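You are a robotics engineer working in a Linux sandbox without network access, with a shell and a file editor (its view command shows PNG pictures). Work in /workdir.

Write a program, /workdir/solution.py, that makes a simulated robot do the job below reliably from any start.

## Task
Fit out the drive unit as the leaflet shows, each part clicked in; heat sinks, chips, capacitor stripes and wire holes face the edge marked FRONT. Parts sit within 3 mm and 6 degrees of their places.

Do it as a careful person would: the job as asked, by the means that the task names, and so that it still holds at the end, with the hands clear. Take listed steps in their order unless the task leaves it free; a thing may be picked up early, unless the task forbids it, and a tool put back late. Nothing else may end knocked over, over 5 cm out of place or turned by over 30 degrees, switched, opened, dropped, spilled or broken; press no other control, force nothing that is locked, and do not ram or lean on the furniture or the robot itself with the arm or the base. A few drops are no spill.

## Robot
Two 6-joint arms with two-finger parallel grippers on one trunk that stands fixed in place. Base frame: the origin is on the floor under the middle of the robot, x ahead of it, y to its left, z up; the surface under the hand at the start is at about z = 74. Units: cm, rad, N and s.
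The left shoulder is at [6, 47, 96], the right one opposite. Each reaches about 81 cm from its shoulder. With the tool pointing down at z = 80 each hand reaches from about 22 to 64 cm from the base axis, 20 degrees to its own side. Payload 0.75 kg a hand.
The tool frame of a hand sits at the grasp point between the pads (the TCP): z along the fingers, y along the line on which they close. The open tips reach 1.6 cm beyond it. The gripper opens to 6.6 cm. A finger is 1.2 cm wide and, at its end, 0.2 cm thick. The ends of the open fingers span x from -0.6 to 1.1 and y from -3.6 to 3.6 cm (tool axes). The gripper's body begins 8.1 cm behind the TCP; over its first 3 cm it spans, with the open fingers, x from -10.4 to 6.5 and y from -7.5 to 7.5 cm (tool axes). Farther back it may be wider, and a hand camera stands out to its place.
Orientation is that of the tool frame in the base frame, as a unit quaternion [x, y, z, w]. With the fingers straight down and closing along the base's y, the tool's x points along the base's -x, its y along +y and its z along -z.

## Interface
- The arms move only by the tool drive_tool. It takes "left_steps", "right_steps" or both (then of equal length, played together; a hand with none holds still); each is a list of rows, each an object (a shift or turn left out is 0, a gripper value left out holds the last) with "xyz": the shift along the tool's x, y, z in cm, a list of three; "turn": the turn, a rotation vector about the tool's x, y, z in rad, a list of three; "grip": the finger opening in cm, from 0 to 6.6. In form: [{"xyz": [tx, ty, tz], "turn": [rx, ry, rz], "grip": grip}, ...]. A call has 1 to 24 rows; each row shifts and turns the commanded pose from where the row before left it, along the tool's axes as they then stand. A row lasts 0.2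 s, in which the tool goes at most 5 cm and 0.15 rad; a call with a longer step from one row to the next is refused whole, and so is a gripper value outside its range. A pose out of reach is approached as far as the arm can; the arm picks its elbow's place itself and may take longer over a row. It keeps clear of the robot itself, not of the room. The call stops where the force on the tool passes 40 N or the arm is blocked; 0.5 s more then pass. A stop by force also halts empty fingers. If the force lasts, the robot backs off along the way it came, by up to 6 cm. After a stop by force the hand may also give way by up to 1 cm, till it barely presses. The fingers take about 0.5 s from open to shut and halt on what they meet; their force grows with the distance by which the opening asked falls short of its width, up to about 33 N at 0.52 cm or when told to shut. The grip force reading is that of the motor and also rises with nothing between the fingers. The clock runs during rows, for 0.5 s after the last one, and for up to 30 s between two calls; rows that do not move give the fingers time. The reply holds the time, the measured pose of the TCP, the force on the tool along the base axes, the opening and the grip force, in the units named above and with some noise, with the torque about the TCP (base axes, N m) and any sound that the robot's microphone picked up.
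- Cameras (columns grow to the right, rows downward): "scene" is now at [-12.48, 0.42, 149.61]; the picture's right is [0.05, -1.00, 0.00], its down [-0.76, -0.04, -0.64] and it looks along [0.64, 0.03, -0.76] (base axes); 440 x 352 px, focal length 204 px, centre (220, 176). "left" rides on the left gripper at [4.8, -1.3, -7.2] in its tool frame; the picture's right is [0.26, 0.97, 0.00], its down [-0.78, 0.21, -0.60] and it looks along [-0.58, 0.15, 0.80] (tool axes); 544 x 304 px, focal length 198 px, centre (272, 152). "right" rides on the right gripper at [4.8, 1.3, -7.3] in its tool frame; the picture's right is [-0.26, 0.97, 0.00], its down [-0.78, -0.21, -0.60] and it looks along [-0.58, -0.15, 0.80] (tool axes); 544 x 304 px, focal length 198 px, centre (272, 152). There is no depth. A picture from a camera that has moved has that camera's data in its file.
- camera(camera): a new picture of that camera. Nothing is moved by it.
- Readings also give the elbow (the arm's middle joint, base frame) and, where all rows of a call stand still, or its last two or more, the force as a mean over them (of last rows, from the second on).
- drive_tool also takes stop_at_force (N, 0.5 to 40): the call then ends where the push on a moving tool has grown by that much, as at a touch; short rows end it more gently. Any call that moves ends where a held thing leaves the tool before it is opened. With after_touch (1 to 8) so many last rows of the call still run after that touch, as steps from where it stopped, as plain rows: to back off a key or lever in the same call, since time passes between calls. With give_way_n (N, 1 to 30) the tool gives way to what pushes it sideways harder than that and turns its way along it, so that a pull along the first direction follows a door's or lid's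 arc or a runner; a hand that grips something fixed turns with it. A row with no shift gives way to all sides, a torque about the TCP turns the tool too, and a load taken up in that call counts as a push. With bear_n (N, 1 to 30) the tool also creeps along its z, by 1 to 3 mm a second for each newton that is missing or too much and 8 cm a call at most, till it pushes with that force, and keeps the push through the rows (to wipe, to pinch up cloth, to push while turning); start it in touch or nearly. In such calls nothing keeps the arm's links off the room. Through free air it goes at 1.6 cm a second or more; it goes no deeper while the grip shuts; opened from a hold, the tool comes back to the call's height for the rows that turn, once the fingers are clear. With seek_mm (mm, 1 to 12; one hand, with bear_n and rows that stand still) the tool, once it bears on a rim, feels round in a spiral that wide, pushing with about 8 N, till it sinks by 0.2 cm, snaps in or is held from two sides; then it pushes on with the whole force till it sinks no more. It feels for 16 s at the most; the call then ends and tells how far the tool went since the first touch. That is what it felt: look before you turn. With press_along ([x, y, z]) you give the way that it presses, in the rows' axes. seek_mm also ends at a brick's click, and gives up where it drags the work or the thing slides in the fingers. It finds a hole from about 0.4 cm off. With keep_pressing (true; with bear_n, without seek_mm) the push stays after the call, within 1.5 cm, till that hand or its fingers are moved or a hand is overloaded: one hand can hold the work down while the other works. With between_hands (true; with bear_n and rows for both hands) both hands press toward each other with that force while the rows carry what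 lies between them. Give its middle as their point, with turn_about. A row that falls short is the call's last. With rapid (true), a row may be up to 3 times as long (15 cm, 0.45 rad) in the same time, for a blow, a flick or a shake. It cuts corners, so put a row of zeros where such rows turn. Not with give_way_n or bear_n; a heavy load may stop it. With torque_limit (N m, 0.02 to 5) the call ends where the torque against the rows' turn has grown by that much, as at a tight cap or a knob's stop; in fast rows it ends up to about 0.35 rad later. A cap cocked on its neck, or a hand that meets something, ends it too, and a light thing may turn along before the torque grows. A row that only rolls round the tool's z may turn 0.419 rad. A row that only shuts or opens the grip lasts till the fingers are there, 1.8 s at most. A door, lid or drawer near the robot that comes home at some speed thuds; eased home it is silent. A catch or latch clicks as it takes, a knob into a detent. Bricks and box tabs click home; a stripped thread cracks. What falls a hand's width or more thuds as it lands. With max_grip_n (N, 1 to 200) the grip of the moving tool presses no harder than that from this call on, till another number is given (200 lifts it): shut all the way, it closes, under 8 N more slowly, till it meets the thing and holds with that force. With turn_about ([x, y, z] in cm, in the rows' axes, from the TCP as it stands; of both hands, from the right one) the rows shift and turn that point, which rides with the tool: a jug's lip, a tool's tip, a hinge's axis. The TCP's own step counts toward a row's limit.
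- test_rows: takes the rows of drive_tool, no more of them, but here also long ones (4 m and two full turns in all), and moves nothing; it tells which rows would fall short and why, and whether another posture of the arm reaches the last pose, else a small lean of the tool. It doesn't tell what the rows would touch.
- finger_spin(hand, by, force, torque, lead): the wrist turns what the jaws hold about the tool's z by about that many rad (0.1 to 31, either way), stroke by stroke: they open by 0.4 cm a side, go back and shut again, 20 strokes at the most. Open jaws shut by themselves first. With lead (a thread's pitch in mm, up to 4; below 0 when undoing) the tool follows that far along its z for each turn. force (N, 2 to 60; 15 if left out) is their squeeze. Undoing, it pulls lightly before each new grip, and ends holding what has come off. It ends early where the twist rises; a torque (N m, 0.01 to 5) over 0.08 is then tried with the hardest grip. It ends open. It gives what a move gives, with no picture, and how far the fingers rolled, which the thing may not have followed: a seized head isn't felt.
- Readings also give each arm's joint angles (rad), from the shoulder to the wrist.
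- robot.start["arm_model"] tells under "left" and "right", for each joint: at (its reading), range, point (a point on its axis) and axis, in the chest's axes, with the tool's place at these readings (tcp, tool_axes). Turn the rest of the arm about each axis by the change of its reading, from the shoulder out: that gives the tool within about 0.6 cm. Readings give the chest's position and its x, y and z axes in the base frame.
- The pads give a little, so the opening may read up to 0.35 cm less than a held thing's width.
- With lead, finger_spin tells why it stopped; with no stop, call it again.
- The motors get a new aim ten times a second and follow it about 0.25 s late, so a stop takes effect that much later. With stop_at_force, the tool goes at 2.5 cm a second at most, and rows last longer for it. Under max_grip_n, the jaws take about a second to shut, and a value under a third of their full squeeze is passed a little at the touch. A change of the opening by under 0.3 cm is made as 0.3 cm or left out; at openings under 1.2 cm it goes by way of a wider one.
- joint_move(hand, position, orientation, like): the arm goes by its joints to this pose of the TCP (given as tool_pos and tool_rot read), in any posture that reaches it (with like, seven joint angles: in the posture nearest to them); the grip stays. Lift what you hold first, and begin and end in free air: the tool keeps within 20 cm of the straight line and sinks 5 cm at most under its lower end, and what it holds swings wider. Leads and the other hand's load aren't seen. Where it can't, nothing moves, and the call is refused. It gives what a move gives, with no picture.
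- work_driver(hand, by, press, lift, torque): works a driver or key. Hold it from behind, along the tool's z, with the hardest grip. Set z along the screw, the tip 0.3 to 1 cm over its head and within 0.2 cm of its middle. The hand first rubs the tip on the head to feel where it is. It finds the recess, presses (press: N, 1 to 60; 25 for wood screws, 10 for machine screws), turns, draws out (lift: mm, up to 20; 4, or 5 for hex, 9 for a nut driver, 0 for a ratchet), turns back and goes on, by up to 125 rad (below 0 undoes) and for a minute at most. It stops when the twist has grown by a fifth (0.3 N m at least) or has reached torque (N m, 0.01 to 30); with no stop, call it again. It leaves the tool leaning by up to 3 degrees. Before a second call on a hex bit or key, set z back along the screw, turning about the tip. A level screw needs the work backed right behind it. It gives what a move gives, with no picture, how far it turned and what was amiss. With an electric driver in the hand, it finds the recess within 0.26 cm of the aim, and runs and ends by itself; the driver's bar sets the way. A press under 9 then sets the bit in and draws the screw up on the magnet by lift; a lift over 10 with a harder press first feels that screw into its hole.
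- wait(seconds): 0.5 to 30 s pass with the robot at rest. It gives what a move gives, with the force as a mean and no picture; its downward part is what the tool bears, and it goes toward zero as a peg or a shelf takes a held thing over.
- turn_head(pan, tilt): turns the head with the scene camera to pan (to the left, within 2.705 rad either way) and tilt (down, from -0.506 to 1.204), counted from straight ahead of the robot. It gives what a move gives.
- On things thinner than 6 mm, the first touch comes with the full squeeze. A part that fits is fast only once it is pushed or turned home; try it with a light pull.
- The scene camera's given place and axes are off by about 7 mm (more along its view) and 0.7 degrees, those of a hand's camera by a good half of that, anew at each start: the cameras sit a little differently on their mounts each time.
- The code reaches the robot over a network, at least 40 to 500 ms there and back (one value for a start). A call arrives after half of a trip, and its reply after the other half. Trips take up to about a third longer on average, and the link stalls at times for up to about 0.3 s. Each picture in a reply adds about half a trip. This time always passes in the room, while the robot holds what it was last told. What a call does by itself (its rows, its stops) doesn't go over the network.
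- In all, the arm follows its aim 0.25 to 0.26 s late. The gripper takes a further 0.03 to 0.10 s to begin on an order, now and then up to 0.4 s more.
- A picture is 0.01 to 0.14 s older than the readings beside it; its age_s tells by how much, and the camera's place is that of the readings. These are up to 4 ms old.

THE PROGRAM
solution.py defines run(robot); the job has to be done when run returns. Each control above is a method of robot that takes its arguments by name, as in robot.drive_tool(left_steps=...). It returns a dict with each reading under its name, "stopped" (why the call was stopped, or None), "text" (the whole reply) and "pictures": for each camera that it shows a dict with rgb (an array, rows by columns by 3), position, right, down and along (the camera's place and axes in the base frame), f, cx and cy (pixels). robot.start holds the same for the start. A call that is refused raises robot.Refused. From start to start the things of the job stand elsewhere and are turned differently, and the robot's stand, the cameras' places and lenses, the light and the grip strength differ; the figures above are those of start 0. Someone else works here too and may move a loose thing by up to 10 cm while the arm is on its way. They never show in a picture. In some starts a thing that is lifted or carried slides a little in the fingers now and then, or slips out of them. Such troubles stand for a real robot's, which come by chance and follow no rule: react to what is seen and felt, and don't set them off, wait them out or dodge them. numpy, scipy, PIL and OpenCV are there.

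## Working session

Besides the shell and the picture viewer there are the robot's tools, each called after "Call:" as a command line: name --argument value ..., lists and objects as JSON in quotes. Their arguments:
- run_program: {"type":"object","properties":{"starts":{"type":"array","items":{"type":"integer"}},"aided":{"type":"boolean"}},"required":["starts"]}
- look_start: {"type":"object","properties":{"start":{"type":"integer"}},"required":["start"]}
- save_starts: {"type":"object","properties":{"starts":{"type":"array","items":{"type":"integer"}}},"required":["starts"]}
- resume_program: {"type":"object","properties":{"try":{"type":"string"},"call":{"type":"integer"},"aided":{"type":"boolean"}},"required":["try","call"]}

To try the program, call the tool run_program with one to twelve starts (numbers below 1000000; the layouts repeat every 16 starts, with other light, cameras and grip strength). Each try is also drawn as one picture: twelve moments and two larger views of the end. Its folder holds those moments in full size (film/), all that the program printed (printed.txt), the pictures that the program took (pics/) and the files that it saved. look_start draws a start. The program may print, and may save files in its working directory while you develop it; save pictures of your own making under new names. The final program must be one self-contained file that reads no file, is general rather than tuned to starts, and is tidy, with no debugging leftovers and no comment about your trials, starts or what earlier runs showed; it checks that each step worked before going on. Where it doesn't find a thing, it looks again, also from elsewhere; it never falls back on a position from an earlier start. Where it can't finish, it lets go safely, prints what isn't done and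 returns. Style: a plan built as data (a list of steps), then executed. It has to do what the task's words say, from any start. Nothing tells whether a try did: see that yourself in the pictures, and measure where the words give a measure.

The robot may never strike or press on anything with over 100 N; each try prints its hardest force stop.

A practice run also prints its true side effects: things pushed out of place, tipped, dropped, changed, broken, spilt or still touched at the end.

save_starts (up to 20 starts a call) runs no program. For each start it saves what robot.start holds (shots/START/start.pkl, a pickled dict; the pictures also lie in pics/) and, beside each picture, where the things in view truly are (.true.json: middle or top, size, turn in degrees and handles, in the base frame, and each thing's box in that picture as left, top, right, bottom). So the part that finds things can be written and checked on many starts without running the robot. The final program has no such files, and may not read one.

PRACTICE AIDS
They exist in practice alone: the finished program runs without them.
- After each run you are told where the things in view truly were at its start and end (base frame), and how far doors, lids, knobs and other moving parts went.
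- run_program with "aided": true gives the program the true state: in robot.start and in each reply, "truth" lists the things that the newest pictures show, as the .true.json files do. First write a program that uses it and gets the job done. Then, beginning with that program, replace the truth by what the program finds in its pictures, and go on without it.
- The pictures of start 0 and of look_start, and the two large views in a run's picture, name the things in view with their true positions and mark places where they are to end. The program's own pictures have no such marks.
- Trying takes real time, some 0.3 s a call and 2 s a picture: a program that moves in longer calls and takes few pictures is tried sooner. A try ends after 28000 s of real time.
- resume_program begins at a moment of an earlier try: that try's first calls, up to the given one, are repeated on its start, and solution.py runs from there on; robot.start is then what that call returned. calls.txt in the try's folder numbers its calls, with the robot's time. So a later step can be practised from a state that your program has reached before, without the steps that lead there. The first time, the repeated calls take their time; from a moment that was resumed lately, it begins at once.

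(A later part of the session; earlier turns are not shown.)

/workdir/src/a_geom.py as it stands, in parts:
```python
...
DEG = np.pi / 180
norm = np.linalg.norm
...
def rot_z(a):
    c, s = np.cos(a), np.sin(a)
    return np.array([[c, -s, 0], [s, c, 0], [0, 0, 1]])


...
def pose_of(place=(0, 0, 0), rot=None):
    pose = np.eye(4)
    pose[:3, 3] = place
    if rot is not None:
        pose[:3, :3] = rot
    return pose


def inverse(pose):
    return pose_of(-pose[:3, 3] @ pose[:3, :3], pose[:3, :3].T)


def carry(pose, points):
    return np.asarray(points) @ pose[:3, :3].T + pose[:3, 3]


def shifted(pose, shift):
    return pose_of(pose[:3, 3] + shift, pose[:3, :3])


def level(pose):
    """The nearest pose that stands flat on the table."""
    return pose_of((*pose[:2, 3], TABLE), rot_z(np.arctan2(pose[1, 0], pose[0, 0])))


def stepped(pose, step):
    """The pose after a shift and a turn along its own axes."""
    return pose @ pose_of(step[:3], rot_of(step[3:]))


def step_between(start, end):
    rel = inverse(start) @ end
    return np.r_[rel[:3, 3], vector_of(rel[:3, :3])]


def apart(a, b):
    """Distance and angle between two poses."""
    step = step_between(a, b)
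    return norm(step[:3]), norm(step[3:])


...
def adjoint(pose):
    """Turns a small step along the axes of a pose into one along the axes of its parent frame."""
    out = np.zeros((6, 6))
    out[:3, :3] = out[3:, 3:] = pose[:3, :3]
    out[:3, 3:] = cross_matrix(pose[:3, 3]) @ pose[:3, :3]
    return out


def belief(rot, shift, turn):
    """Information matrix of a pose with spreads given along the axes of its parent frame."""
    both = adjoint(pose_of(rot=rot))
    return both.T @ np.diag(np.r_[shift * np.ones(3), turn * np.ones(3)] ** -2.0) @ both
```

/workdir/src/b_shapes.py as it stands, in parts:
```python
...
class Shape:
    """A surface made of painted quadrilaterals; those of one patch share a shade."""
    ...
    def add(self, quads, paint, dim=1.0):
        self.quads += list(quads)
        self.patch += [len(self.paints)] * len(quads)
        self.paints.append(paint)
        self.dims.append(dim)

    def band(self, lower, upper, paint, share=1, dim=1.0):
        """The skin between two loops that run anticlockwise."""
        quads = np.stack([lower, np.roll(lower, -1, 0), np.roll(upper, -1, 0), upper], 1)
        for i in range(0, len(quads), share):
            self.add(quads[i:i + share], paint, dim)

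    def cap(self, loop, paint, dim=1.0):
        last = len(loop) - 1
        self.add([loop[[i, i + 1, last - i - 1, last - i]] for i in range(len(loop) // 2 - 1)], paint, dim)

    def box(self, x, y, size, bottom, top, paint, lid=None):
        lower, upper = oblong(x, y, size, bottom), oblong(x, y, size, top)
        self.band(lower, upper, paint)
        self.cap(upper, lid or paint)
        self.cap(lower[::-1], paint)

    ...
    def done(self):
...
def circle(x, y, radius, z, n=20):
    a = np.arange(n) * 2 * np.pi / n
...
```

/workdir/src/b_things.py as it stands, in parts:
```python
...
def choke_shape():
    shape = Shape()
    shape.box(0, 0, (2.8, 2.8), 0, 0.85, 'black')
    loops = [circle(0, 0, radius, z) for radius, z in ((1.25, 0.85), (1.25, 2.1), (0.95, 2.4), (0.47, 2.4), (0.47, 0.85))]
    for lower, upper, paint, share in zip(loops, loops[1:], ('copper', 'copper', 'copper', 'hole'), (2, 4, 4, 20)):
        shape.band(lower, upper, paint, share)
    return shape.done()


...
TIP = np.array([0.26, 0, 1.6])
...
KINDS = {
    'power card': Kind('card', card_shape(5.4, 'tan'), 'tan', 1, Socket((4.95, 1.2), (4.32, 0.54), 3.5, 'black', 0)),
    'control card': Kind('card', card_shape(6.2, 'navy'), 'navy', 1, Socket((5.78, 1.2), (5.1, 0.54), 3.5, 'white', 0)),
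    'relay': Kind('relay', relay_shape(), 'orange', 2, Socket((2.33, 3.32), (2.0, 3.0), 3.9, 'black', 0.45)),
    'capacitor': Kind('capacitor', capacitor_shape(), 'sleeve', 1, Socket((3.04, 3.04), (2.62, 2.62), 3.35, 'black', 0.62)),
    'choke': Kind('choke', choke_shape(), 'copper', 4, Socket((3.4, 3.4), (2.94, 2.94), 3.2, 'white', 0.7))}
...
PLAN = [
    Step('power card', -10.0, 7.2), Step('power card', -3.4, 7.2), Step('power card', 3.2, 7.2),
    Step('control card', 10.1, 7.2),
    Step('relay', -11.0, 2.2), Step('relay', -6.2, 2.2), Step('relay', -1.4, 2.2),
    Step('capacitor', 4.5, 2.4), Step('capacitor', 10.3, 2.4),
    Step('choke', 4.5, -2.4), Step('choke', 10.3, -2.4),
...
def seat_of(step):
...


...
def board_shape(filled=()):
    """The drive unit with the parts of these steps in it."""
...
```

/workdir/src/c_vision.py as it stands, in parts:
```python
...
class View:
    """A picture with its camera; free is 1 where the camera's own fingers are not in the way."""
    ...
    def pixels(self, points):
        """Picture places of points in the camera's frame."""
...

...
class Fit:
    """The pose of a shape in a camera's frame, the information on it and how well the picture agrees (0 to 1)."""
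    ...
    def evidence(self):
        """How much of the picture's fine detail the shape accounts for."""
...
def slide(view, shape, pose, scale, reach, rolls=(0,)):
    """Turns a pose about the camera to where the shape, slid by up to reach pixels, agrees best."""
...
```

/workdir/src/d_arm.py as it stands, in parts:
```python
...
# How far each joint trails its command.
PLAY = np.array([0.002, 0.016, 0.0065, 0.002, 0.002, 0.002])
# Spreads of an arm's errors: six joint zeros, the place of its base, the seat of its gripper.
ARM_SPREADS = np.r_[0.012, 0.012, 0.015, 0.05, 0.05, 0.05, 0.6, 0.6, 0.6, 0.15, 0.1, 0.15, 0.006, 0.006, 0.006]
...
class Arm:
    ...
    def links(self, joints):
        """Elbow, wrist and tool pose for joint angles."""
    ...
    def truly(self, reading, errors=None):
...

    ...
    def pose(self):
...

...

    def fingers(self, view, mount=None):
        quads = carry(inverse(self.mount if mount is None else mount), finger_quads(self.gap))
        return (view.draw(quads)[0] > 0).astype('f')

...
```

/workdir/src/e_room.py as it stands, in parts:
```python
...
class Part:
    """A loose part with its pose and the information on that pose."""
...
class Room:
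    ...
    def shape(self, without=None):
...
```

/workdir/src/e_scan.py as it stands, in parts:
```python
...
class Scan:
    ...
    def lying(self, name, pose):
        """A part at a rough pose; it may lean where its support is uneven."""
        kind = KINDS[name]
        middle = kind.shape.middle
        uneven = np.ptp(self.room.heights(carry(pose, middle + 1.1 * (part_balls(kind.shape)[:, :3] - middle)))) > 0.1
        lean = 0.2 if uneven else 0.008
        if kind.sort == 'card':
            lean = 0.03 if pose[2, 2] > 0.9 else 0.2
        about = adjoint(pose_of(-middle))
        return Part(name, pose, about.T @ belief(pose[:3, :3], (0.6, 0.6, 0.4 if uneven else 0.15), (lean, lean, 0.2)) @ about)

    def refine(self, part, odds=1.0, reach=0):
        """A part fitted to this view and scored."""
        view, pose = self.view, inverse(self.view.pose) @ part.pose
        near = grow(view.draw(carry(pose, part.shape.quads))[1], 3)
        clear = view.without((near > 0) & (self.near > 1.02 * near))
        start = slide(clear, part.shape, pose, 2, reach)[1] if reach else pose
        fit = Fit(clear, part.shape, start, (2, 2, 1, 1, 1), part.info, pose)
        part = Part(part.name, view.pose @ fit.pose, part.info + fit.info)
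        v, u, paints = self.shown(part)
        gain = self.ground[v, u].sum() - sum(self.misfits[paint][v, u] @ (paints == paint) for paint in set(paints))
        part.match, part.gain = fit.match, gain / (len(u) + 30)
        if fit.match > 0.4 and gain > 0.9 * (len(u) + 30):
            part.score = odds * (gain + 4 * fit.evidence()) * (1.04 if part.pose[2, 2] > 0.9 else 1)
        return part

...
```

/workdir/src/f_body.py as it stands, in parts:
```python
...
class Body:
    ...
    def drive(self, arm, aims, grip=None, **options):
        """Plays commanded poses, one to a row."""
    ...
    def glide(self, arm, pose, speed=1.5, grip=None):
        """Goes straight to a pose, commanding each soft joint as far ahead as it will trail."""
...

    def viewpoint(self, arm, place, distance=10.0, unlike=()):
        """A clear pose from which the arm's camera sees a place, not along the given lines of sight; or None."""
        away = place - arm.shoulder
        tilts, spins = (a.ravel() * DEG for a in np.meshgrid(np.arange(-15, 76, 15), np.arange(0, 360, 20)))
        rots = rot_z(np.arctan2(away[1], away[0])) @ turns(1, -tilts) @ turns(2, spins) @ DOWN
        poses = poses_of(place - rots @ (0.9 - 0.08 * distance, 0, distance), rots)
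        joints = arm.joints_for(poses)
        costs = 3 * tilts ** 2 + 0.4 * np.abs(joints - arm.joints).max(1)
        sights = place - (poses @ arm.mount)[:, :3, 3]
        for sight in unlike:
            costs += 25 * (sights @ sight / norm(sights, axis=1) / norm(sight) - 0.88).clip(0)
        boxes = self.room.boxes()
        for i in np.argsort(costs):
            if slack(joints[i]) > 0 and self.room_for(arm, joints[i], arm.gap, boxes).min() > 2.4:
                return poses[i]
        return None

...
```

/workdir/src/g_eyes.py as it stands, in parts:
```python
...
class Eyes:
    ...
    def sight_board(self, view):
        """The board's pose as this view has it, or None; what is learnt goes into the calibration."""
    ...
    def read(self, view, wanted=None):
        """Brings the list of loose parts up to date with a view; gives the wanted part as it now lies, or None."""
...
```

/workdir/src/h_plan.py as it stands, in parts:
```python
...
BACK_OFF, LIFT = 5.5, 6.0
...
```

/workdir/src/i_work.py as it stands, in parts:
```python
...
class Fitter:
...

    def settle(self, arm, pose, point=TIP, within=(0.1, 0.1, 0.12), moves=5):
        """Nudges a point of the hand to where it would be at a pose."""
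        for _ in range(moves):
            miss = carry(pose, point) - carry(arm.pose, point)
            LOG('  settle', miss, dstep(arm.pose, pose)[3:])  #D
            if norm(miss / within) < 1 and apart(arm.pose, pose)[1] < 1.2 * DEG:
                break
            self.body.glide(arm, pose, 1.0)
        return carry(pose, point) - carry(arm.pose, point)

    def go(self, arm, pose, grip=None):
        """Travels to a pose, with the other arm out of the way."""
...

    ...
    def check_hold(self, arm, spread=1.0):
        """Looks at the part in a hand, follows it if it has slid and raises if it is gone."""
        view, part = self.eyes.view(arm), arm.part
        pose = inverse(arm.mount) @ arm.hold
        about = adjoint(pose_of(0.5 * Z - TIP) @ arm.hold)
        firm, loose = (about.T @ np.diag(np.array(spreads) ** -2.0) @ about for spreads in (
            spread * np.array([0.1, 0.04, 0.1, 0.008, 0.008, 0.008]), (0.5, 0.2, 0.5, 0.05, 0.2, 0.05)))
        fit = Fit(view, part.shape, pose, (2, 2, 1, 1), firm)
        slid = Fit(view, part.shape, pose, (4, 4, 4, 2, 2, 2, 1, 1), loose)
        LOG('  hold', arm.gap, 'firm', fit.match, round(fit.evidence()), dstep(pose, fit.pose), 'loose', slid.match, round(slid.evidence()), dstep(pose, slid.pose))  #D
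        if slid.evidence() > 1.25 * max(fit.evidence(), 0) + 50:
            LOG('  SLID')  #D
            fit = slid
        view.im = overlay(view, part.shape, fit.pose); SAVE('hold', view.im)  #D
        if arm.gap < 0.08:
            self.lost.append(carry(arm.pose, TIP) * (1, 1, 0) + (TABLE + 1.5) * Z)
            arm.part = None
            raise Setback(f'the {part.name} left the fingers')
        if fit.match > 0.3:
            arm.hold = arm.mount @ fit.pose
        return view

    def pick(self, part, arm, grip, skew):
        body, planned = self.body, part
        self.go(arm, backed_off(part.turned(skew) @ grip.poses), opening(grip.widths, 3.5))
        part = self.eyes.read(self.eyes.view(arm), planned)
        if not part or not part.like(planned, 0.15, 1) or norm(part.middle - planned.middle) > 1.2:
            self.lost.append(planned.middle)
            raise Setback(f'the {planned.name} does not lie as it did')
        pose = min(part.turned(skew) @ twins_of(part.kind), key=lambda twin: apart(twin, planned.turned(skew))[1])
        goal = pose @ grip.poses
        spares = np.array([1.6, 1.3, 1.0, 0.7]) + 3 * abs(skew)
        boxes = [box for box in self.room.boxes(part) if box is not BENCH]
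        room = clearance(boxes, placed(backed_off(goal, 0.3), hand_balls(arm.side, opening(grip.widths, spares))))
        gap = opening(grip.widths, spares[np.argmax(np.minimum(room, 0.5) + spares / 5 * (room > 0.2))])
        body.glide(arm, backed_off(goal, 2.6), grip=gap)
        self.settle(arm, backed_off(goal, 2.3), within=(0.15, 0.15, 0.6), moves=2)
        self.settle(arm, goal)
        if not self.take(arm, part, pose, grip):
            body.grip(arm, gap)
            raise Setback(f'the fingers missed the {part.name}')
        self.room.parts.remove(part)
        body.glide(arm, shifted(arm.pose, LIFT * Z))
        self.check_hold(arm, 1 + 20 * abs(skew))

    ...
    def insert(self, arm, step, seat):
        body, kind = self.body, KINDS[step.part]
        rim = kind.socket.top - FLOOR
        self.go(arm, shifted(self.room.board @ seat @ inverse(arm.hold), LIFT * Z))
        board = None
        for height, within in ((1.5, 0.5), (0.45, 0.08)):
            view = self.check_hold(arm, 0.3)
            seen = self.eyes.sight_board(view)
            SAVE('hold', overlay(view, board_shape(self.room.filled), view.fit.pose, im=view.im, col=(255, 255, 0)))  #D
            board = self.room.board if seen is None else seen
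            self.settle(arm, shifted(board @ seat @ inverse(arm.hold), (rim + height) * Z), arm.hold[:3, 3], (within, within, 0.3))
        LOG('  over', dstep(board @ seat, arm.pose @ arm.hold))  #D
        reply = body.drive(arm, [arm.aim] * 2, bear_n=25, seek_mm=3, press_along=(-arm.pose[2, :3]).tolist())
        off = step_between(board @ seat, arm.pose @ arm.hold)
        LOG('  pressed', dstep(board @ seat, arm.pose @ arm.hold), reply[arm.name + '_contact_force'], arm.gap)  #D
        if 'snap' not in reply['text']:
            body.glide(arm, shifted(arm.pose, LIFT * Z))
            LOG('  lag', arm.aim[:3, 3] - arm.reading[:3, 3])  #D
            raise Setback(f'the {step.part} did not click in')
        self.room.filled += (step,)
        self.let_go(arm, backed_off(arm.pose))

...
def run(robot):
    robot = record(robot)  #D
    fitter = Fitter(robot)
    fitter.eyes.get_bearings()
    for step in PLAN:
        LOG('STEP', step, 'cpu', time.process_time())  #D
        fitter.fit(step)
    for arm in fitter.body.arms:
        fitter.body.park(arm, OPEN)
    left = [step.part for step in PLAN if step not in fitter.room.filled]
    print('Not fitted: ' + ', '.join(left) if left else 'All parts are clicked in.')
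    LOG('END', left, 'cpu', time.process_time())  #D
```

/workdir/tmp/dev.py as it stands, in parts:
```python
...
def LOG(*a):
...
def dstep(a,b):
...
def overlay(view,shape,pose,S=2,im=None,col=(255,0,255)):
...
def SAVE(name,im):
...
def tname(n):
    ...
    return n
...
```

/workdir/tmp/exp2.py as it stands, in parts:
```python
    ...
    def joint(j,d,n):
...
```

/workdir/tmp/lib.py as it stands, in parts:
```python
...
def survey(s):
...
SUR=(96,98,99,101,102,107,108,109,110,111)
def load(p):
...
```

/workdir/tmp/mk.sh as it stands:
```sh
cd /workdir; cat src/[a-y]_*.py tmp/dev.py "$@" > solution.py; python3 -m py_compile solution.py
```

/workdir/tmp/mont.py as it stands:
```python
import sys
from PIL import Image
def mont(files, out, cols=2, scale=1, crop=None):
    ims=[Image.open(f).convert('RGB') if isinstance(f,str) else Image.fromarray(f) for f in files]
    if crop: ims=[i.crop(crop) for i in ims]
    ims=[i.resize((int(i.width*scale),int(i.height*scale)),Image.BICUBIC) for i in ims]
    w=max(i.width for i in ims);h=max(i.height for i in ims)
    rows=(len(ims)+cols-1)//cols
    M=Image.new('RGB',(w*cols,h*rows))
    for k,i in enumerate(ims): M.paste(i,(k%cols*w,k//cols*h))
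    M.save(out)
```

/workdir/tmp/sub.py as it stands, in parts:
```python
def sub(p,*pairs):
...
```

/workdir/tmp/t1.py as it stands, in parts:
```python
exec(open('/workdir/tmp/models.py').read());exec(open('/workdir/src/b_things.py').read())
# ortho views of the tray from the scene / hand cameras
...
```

View /workdir/tmp/o.png

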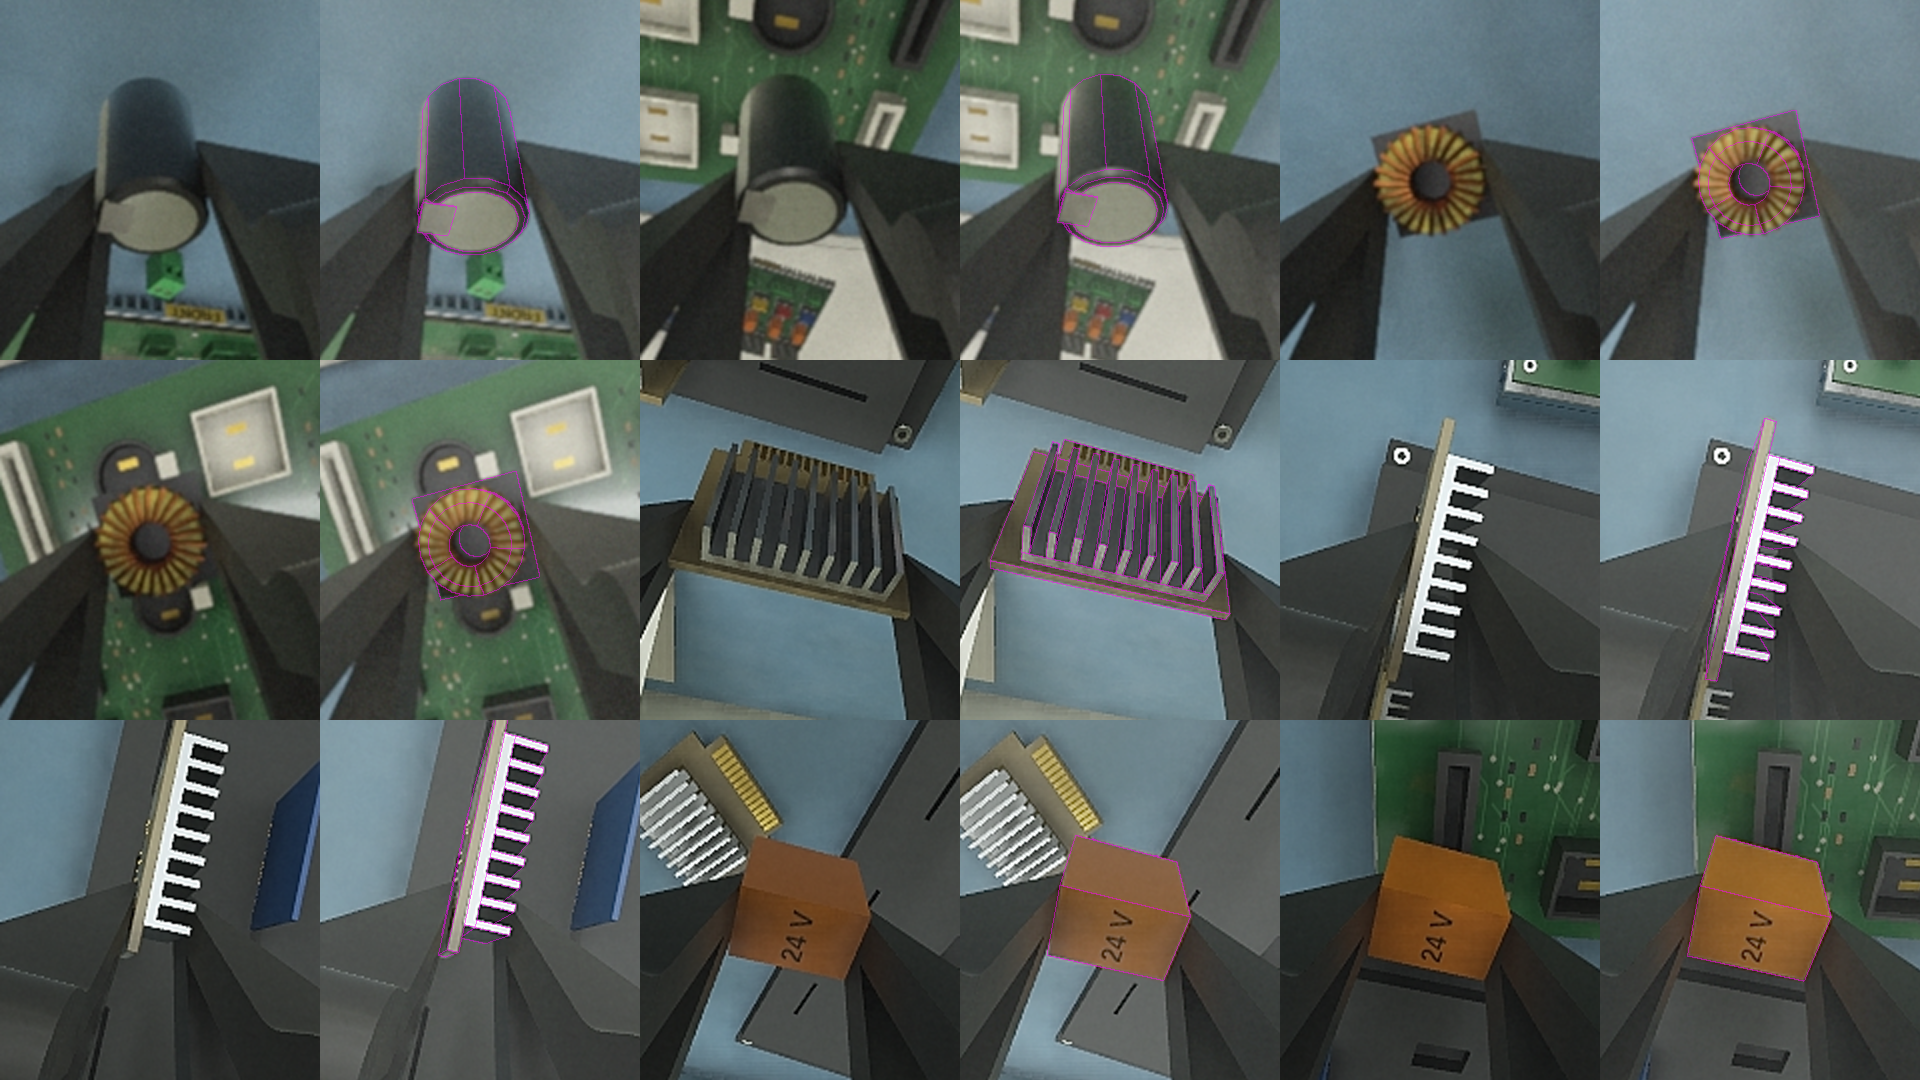

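```bash
cd /workdir && cat > tmp/a7.py <<'E'
exec(open('/workdir/tmp/lib.py').read())
C=[]
for s in SUR:
    b,t,V=survey(s)
    for v in V[1:]:
        for x in v.truth:
            if x['name']=='choke' and x['tilt']<3:
                P=pose_of(np.array(x['centre'])-1.2*Z,rot_z(x['yaw']*DEG));T=inverse(v.pose)@P;m=carry(T,1.2*Z);u=v.pixels(m)
                if m[2]<19 and 40<u[0]<500 and 35<u[1]<260 and v.free[int(u[1])-20:int(u[1])+20,int(u[0])-20:int(u[0])+20].min()>0:
                    S=KINDS['choke'].shape;F=Fit(v,S,slide(v,S,T,1,14)[1],(2,1,1,1),belief(P[:3,:3],(.5,.5,.15),(.005,.005,.02)),T)
                    C.append((m[2],s,v,F.pose,F.match))
C.sort(key=lambda c:c[0]);print([(round(c[0],1),c[1],round(c[4],2)) for c in C])
pickle.dump([(c[2].__dict__,c[3]) for c in C],open('tmp/chokes.pkl','wb'))
ims=[]
for c in C[:10]:
    v=c[2];u=v.pixels(carry(c[3],1.2*Z)).astype(int)
    ims.append(cv2.resize(v.rgb[u[1]-32:u[1]+32,u[0]-32:u[0]+32],None,fx=5,fy=5,interpolation=cv2.INTER_CUBIC))
    ims.append(overlay(v,S,c[3],5)[5*u[1]-160:5*u[1]+160,5*u[0]-160:5*u[0]+160])
mont(ims[:18],'tmp/o.png',6);print(len(board_shape(tuple(PLAN)).quads))
E
python3 tmp/a7.py
```

```text
[(np.float64(12.4), 102, 0.34), (np.float64(12.5), 98, 0.43), (np.float64(12.7), 109, 0.43), (np.float64(13.8), 109, 0.61), (np.float64(14.1), 96, 0.67), (np.float64(14.1), 110, 0.7), (np.float64(14.3), 99, 0.57), (np.float64(14.4), 109, 0.64), (np.float64(14.5), 102, 0.59), (np.float64(14.7), 108, 0.51), (np.float64(15.7), 98, 0.66), (np.float64(15.8), 110, 0.68), (np.float64(16.4), 109, 0.69), (np.float64(16.5), 101, 0.63), (np.float64(16.8), 110, 0.78), (np.float64(17.0), 99, 0.7), (np.float64(17.1), 107, 0.61), (np.float64(17.3), 96, 0.67), (np.float64(17.3), 111, 0.73), (np.float64(17.3), 109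, 0.73), (np.float64(17.5), 108, 0.59), (np.float64(17.8), 98, 0.68), (np.float64(17.8), 109, 0.75), (np.float64(17.8), 99, 0.7), (np.float64(18.0), 101, 0.62), (np.float64(18.1), 109, 0.72), (np.float64(18.3), 102, 0.71), (np.float64(18.4), 96, 0.81), (np.float64(18.4), 98, 0.74), (np.float64(18.5), 110, 0.82), (np.float64(18.5), 96, 0.8), (np.float64(18.6), 101, 0.72), (np.float64(18.8), 99, 0.75), (np.float64(19.0), 107, 0.59)]
1213
```

View /workdir/tmp/o.png

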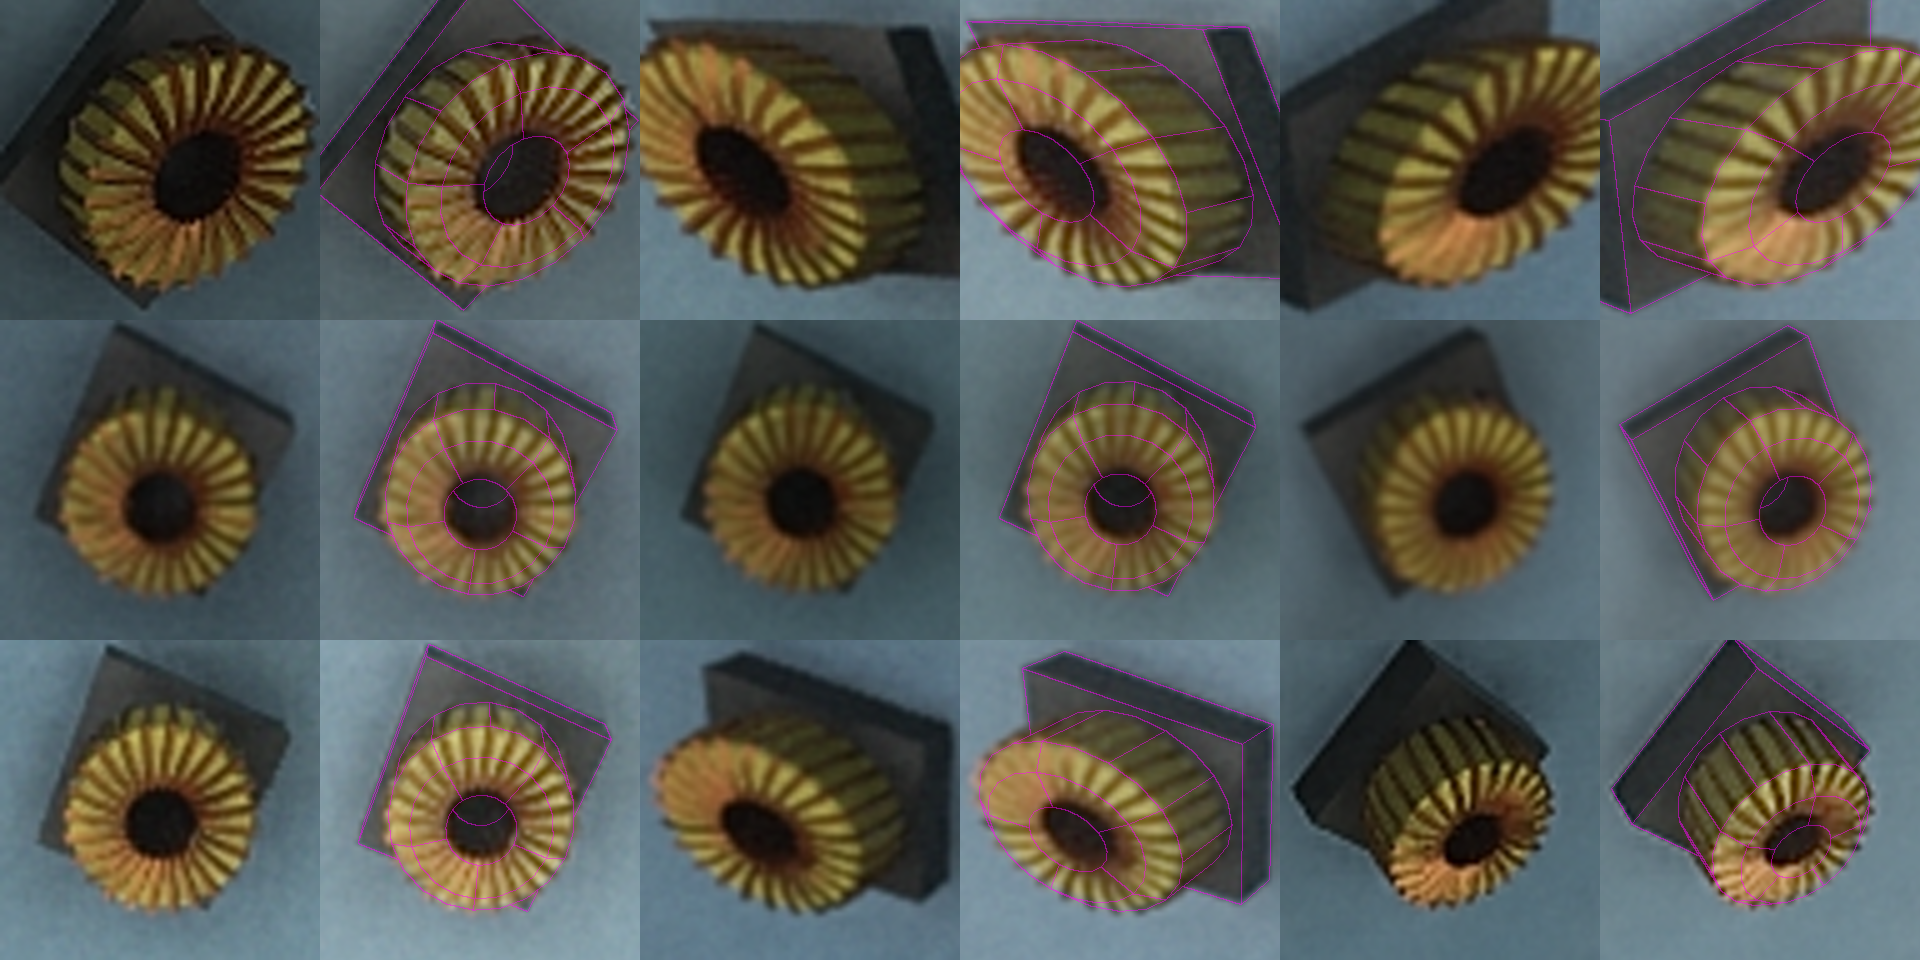

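```bash
cd /workdir && cat > tmp/a8.py <<'E'
exec(open('/workdir/tmp/lib.py').read())
C=[]
for d,T in pickle.load(open('tmp/chokes.pkl','rb')):
    v=View.__new__(View);v.__dict__.update(d);C.append([v,T])
def mk(p):
    w,h,r,top,rh,zh=p
    s=Shape();s.box(0,0,(w,w),0,h,'black')
    L=[circle(0,0,a,z) for a,z in((r,h),(r,top),(rh,zh))]
    s.band(L[0],L[1],'copper',2,.7);s.band(L[1],L[2],'copper',4);s.cap(L[2],'hole');return s.done()
def score(p,keep=False):
    S=mk(p);t=0
    for c in C:
        v,T=c;P=v.pose@T;E=inverse(v.pose)@pose_of(P[:3,3],level(P)[:3,:3])
        F=Fit(v,S,T,(1,1),belief(P[:3,:3],(.5,.5,.1),(.005,.005,.05)),E);t+=F.evidence()
        if keep:c[1]=F.pose
    return t
p=np.array([2.8,.85,1.25,2.15,.5,2.2]);score(p,1);b=score(p);print(b)
for st in(.06,.03):
  for i in range(1,6):
    for sg in(1,-1):
        while True:
            q=p+sg*st*np.eye(6)[i];s=score(q)
            if s<=b:break
            p,b=q,s
  print(p,b);score(p,1);b=score(p)
for v,T in C[:12]:
    a=np.arange(360)*DEG;u=v.pixels(carry(T,np.c_[1.02*np.cos(a),1.02*np.sin(a),0*a+2.2]))-.5
    g=cv2.remap(v.rgb[...,1].astype('f'),u.astype('f')[None],None,1)[0];f=np.fft.rfft(g);k=12+abs(f[12:40]).argmax();print(k,round(np.angle(f[k])/DEG),end='; ')
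E
python3 tmp/a8.py
```

```text
41762.565185546875
[2.8  0.91 1.25 2.15 0.5  2.2 ] 41890.66143798828
[2.8  0.88 1.28 2.12 0.53 2.17] 43027.984375
24 97; 24 110; 24 104; 24 109; 24 99; 24 103; 24 91; 24 115; 24 119; 24 112; 24 106; 24 105; 
```

```bash
cd /workdir && python3 - <<'E'
s=open('tmp/a8.py').read()
s=s.replace("w,h,r,top,rh,zh=p","w,h,r,top,rh,zh,ww,up,ph=p").replace("s.cap(L[2],'hole');return","""s.cap(L[2],'hole')
    W=np.array([[(a,y,z) for y in(-ww,ww)] for a,z in((r+up,h),(r+up,top+up),(rh,zh+up))])
    for lo,hi,dim in zip(W,W[1:],(.4,.7)):
        Q=np.array([np.vstack([lo,hi[::-1]])@rot_z(ph/5+i*np.pi/12).T for i in range(24)])
        for g in np.split(Q,8):s.add(g,'copper',dim)
    return""").replace("[2.8,.85,1.25,2.15,.5,2.2]","[2.8,.88,1.25,2.12,.52,2.14,.06,.06,.27]").replace("range(1,6)","range(1,9)").replace("(.06,.03)","(.04,.02)")
s=s[:s.index('for v,T in C[:12]')]+"print([round(Fit(v,mk(p),T,(1,),np.eye(6)*1e3).match,2) for v,T in C])"
open('tmp/a8.py','w').write(s)
E
python3 tmp/a8.py
```

```text
57337.5810546875Traceback (most recent call last):
  File "/workdir/tmp/a8.py", line 27, in <module>
    q=p+sg*st*np.eye(6)[i];s=score(q)
      ~^~~~~~~~~~~~~~~~~~~
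ValueError: operands could not be broadcast together with shapes (9,) (6,) 
```

```bash
cd /workdir && sed -i 's/np.eye(6)\[i\]/np.eye(9)[i]/' tmp/a8.py && python3 tmp/a8.py
```

```text
57337.5810546875
[2.8  0.88 1.25 2.08 0.52 2.14 0.06 0.06 0.23] 57796.854248046875
[2.8  0.88 1.25 2.08 0.52 2.14 0.08 0.06 0.23] 58445.175537109375
[0.75, 0.78, 0.78, 0.82, 0.84, 0.87, 0.84, 0.82, 0.8, 0.77, 0.87, 0.78, 0.86, 0.85, 0.88, 0.86, 0.82, 0.81, 0.88, 0.87, 0.8, 0.86, 0.87, 0.86, 0.82, 0.87, 0.79, 0.9, 0.88, 0.9, 0.89, 0.86, 0.89, 0.83]
```

```bash
cd /workdir && cat > tmp/e1.py <<'E'
from sub import sub
sub('src/b_things.py',("""    shape.box(0, 0, (2.8, 2.8), 0, 0.85, 'black')
    loops = [circle(0, 0, radius, z) for radius, z in ((1.25, 0.85), (1.25, 2.1), (0.95, 2.4), (0.47, 2.4), (0.47, 0.85))]
    for lower, upper, paint, share in zip(loops, loops[1:], ('copper', 'copper', 'copper', 'hole'), (2, 4, 4, 20)):
        shape.band(lower, upper, paint, share)
""","""    shape.box(0, 0, (2.8, 2.8), 0, 0.88, 'black')
    loops = [circle(0, 0, radius, z) for radius, z in ((1.25, 0.88), (1.25, 2.09), (0.52, 2.14))]
    shape.band(*loops[:2], 'copper', 2, 0.7)
    shape.band(*loops[1:], 'copper', 4)
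    shape.cap(loops[2], 'hole')
    wire = np.array([[(x, -0.07, z), (x, 0.07, z)] for x, z in ((1.31, 0.88), (1.31, 2.15), (0.52, 2.2))])
    for lower, upper, dim in zip(wire, wire[1:], (0.4, 0.7)):
        for angles in np.split(0.046 + np.arange(24) * np.pi / 12, 8):
            shape.add([np.vstack([lower, upper[::-1]]) @ rot_z(-angle) for angle in angles], 'copper', dim)
"""))
sub('src/d_arm.py',("PLAY = np.array([0.002, 0.016, 0.0065, 0.002, 0.002, 0.002])\n","""PLAY = np.array([0.0021, 0.016, 0.0065, 0.0025, 0.0025, 0.002])
# In N cm for each rad.
STIFFNESS = np.array([150, 275, 320, 130, 140, 50]) * 100.0
"""),
("""    def fingers(self, view, mount=None):""",'''    def slopes(self, point):
        """How a point of the hand moves with each joint."""
        places = self.links(self.joints + 1e-4 * np.eye(7, 6, -1))[2][:, :3] @ np.r_[point, 1]
        return (places[1:] - places[0]).T / 1e-4

    def change_for(self, point, shift):
        """Joint changes that shift a point of the hand a little and spare the joints with much friction."""
        slopes = self.slopes(point)[:len(shift)]
        shares = slopes * (1, len(shift) - 2, 0, 0.3, 1, 0)
        return np.linalg.solve(shares @ slopes.T + 2 * np.eye(len(shift)), shift) @ shares

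    def fingers(self, view, mount=None):'''))
sub('src/f_body.py',("""    def viewpoint(self""",'''    def nudge(self, arm, change):
        """Turns joints a little, taking up their play first."""
        strain = np.clip(arm.strain + 8 * change, -PLAY, PLAY)
        return self.turn(arm, change + (strain - arm.strain) * (1, 0.75, 0, 1, 1, 1))

    def turn(self, arm, change, rows=1):
        joints = arm.angles(arm.aim) + np.linspace(0, change, rows + 1)[1:]
        return self.drive(arm, list(arm.links(joints)[2]))

    def settle(self, arm, pose, point=TIP, within=(0.1, 0.1, 0.12), moves=5):
        """Brings a point of the hand to where it would be at a pose."""
        for _ in range(moves):
            miss = carry(pose, point) - carry(arm.pose, point)
            LOG('  settle', miss, dstep(arm.pose, pose)[3:])  #D
            if norm(miss / (0.4, 0.4, 0.9)) > 1 or apart(arm.pose, pose)[1] > 2 * DEG:
                self.glide(arm, pose, 1.0)
            elif norm(miss[:2] / within[:2]) > 1 or abs(miss[2]) > within[2]:
                self.nudge(arm, arm.change_for(point, miss if abs(miss[2]) > within[2] else miss[:2]))
            else:
                break

    def press(self, arm, foot, goal, force):
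        """Lowers the foot of a held part to a place and pushes straight down; tells whether it clicked."""
        lead = arm.angles(arm.aim) - arm.angles(arm.reading) - arm.strain
        sink, push = arm.change_for(foot, -Z), -arm.slopes(foot)[2] / STIFFNESS
        spring = sink[1] / push[1]
        load, share, owed, clicked = 0.0, 0.8, -arm.strain * (0, 0, 1, 0, 0, 0), False
        while load < force and not clicked and carry(arm.pose, foot)[2] > goal[2] - 0.8:
            before, step = carry(arm.pose, foot), 0.3 if load < 6 else 0.45
            aside = arm.change_for(foot, (goal - before)[:2] * (load < 3))
            play = np.clip(arm.strain + 8 * aside, -PLAY, PLAY) - arm.strain
            reply = self.turn(arm, aside + play * (1, 0, 0, 0, 0, 0) + owed + step * (share * sink + (1 - share) * spring * push), 2)
            sunk, clicked = before[2] - carry(arm.pose, foot)[2], 'snap' in reply['text']
            owed = (sunk - step * share) * (sink - spring * push)
            load, share = max(0.0, load + (step - sunk) * spring), np.clip(sunk / step, 0.2, 0.8)
            LOG('  press', carry(arm.pose, foot) - goal, 'load', load, reply[arm.name + '_contact_force'])  #D
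        self.turn(arm, arm.angles(arm.reading) + lead - arm.angles(arm.aim), 3)
        arm.strain = np.zeros(6)
        return clicked

    def viewpoint(self'''))
s=open('src/i_work.py').read()
a=s.index("    def settle(");b=s.index("    def go(")
s=s[:a]+s[b:];s=s.replace('self.settle(','self.body.settle(');open('src/i_work.py','w').write(s)
sub('src/i_work.py',("""        firm, loose = (about.T @ np.diag(np.array(spreads) ** -2.0) @ about for spreads in (
            spread * np.array([0.1, 0.04, 0.1, 0.008, 0.008, 0.008]), (0.5, 0.2, 0.5, 0.05, 0.2, 0.05)))
        fit = Fit(view, part.shape, pose, (2, 2, 1, 1), firm)
        slid = Fit(view, part.shape, pose, (4, 4, 4, 2, 2, 2, 1, 1), loose)
""","""        firm, loose = (about.T @ np.diag(np.array(spreads) ** -2.0) @ about for spreads in (
            spread * np.array([0.1, 0.04, 0.1, 0.01, 0.02, 0.01]), (0.5, 0.1, 0.5, 0.03, 0.2, 0.03)))
        fit = Fit(view, part.shape, pose, (2, 2, 2, 1, 1), firm)
        starts = [pose] + [stepped(pose, np.linalg.solve(about, (0, 0, 0, 0, turn, 0))) for turn in (-0.15, 0.15)]
        starts.append(slide(view, part.shape, pose, 2, 24)[1])
        slid = max((Fit(view, part.shape, start, (4, 4, 2, 2, 2), loose, pose) for start in starts), key=Fit.evidence)
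        slid = Fit(view, part.shape, slid.pose, (2, 1, 1), loose, pose)
"""),("1.25 * max(fit.evidence(), 0) + 50","1.1 * max(fit.evidence(), 0) + 50"),
("""        for height, within in ((1.5, 0.5), (0.45, 0.08)):""","""        for height, within in ((1.5, 0.3), (0.55, 0.12)):"""),
("""        reply = body.drive(arm, [arm.aim] * 2, bear_n=25, seek_mm=3, press_along=(-arm.pose[2, :3]).tolist())
        off = step_between(board @ seat, arm.pose @ arm.hold)
        LOG('  pressed', dstep(board @ seat, arm.pose @ arm.hold), reply[arm.name + '_contact_force'], arm.gap)  #D
        if 'snap' not in reply['text']:
            body.glide(arm, shifted(arm.pose, LIFT * Z))
            LOG('  lag', arm.aim[:3, 3] - arm.reading[:3, 3])  #D
""","""        clicked = body.press(arm, arm.hold[:3, 3], (board @ seat)[:3, 3], 24)
        LOG('  pressed', clicked, dstep(board @ seat, arm.pose @ arm.hold), arm.gap)  #D
        view = self.check_hold(arm); seen = self.eyes.sight_board(view); SAVE('hold', overlay(view, board_shape(self.room.filled), view.fit.pose, im=view.im, col=(255, 255, 0)))  #D
        LOG('  SEEN', step.part, clicked, dstep(view.fit.pose @ seat, inverse(arm.mount) @ arm.hold), 'lean', np.arccos(-arm.pose[2, 2]) / DEG, truly(step))  #D
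        if not clicked:
            body.glide(arm, shifted(arm.pose, LIFT * Z))
"""),
("""        fitter.fit(step)
""","""        fitter.fit(step)
        if any(arm.part for arm in fitter.body.arms):
            break
"""))
sub('src/e_scan.py',("""        lean = 0.2 if uneven else 0.008
        if kind.sort == 'card':
            lean = 0.03 if pose[2, 2] > 0.9 else 0.2
        about = adjoint(pose_of(-middle))
        return Part(name, pose, about.T @ belief(pose[:3, :3], (0.6, 0.6, 0.4 if uneven else 0.15), (lean, lean, 0.2)) @ about)
""","""        lean = 0.2 if uneven or kind.sort == 'card' else 0.008
        info = belief(pose[:3, :3], (0.6, 0.6, 0.4 if uneven else 0.15), (lean, lean, 0.2))
        if kind.sort == 'card' and pose[2, 2] > 0.9:
            info = belief(np.eye(3), (0.6, 0.6, 0.15), (0.02, 0.005, 0.2))
        about = adjoint(pose_of(-middle))
        return Part(name, pose, about.T @ info @ about)
"""),("fit.match > 0.4 and","fit.match > 0.55 and"))
open('tmp/dev.py','a').write('''def truly(step):
    T=getattr(REC,'truth',[]);b=[t for t in T if t['name']=='drive unit']
    if not b:return ''
    S=inverse(pose_of((*b[0]['centre'][:2],74),rot_z(b[0]['yaw']*DEG))@seat_of(step))
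    return [('true',carry(S,t['centre'])-t['size'][2]/2*Z,(t['yaw']-b[0]['yaw']+45)%90-45,t['tilt']) for t in T if tname(t['name'])==step.part and norm(carry(S,t['centre'])[:2])<2]
''')
E
PYTHONPATH=tmp python3 tmp/e1.py && sh tmp/mk.sh
```

```text
(no output)
```

Call:
run_program --starts '[1,7]' --aided true

```text
start 1: the program ran to its end; ended at 715 s after 536 calls; force stops 3, the hardest at 40 N; side effects: none; picture: runs/014_start1/film.png
truly, at the start (base frame, cm): drive unit middle [43.0, -2.7, 76.0], turned 3.0 degrees; power card middle [47.5, 32.0, 77.0], turned -90.0 degrees; power card middle [47.5, 25.0, 77.0], turned -90.0 degrees; power card middle [47.5, 18.0, 77.0], turned -90.0 degrees; control card middle [42.0, 22.0, 77.0], turned -90.0 degrees; relay middle [57.1, 20.9, 75.8], turned 76.0 degrees; relay middle [24.1, -2.4, 75.8], turned -76.0 degrees; relay middle [60.3, 16.2, 75.8], turned -83.0 degrees; capacitor middle [54.9, -20.5, 76.0], turned -159.0 degrees; capacitor middle [54.9, -30.4, 76.0], turned 100.0 degrees; choke middle [27.9, -17.0, 75.2], turned 44.0 degrees; choke middle [27.6, -33.1, 75.2], turned 169.0 degrees; blue fuse middle [53.2, 15.5, 74.4], turned 99.0 degrees; red fuse middle [24.0, 42.8, 74.4], turned -87.0 degrees; yellow fuse middle [40.5, 12.5, 74.5], turned 2.0 degrees; three-way terminal block middle [32.8, -32.1, 75.3], turned -137.0 degrees
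truly, at the end (base frame, cm): drive unit middle [40.1, -4.4, 76.0], turned 1.0 degrees; power card middle [36.7, 2.0, 79.2], turned 1.0 degrees; power card middle [43.3, 2.1, 79.3], turned 1.0 degrees; power card middle [30.1, 1.9, 79.2], turned 1.0 degrees; control card middle [50.2, 2.5, 79.2], turned 0.0 degrees; relay middle [33.9, -2.5, 78.4], turned -179.0 degrees; relay middle [29.1, -2.6, 78.4], turned -179.0 degrees; relay middle [38.7, -2.5, 78.5], turned -180.0 degrees; capacitor middle [50.4, -2.1, 78.7], turned 1.0 degrees; capacitor middle [44.6, -2.2, 78.7], turned 1.0 degrees; choke middle [27.9, -17.0, 75.2], turned 44.0 degrees; choke middle [27.6, -33.1, 75.2], turned 169.0 degrees; red fuse middle [24.0, 42.8, 74.4], turned -87.0 degrees; yellow fuse middle [40.5, 12.5, 74.5], turned 2.0 degrees; three-way terminal block middle [32.8, -32.1, 75.3], turned -137.0 degrees; five-way terminal block middle [39.1, -37.2, 75.3], turned 153.0 degrees
relay: the relay did not click in
capacitor: the capacitor did not click in
capacitor: the capacitor did not click in
capacitor: stopped in row 7 (right hand): the arm was blocked; the commanded pose is now the measured one
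capacitor: stopped in row 7 (right hand): the force on the tool passed its limit at 40 N (the readings are from after the stop); the commanded pose is now the measured one
Not fitted: capacitor, choke, choke, blue fuse, red fuse, yellow fuse, 3-way terminal block, 5-way terminal block, 2-way terminal block, 4-way terminal block

start 7: the program ran to its end; ended at 1959 s after 996 calls; force stops 2, the hardest at 40 N; side effects: none; picture: runs/014_start7/film.png
truly, at the start (base frame, cm): drive unit middle [29.7, -4.5, 76.0], turned -89.0 degrees; power card middle [42.5, 32.0, 77.0], turned -90.0 degrees; power card middle [42.5, 25.0, 77.0], turned -90.0 degrees; power card middle [42.5, 18.0, 77.0], turned -90.0 degrees; control card middle [37.0, 22.0, 77.0], turned -90.0 degrees; relay middle [57.8, 29.5, 75.8], turned 146.0 degrees; relay middle [51.9, 13.2, 75.8], turned -78.0 degrees; relay middle [34.2, 39.0, 74.9], turned 112.0 degrees; capacitor middle [37.3, -22.8, 76.0], turned 173.0 degrees; capacitor middle [40.2, -34.0, 76.0], turned 142.0 degrees; choke middle [46.1, -30.4, 75.2], turned 112.0 degrees; choke middle [46.5, -4.6, 75.2], turned 63.0 degrees; blue fuse middle [36.4, 45.4, 74.4], turned 102.0 degrees; red fuse middle [50.0, 25.3, 74.4], turned -114.0 degrees; yellow fuse middle [28.2, 12.9, 74.8], turned -83.0 degrees; three-way terminal block middle [43.0, -23.5, 75.3], turned 179.0 degrees
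truly, at the end (base frame, cm): drive unit middle [29.8, -4.5, 76.0], turned -89.0 degrees; power card middle [36.2, -1.0, 79.3], turned -89.0 degrees; power card middle [36.1, 5.6, 79.3], turned -89.0 degrees; power card middle [36.3, -7.6, 79.3], turned -89.0 degrees; control card middle [36.8, -14.4, 79.3], turned -88.0 degrees; relay middle [31.5, 6.6, 78.4], turned -88.0 degrees; relay middle [31.7, -3.0, 78.4], turned -89.0 degrees; capacitor middle [32.1, -14.7, 78.7], turned -89.0 degrees; capacitor middle [32.0, -8.9, 78.7], turned -90.0 degrees; choke middle [27.2, -9.0, 77.9], turned 92.0 degrees; choke middle [27.3, -14.8, 77.9], turned 91.0 degrees; red fuse middle [44.3, 4.6, 74.4], turned -132.0 degrees; yellow fuse middle [28.2, 12.9, 74.8], turned -83.0 degrees; three-way terminal block middle [43.0, -23.5, 75.3], turned 179.0 degrees; five-way terminal block middle [31.8, -35.9, 75.3], turned -143.0 degrees; two-way terminal block middle [27.6, -28.2, 75.3], turned 101.0 degrees
power card: the power card did not click in
power card: the power card did not click in
relay: the relay did not click in
blue fuse: the right hand does not make out the blue fuse
red fuse: stopped in row 3 (left hand): the force on the tool passed its limit at 40 N (the readings are from after the stop) (hand on the other arm); the commanded pose is now the measured one
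red fuse: stopped in row 5 (left hand): the force on the tool passed its limit at 40 N (the readings are from after the stop) (hand on the other arm); the commanded pose is now the measured one
red fuse: the red fuse left the fingers
red fuse: the right hand does not make out the red fuse
Not fitted: red fuse, yellow fuse, 3-way terminal block, 5-way terminal block, 2-way terminal block, 4-way terminal block
```

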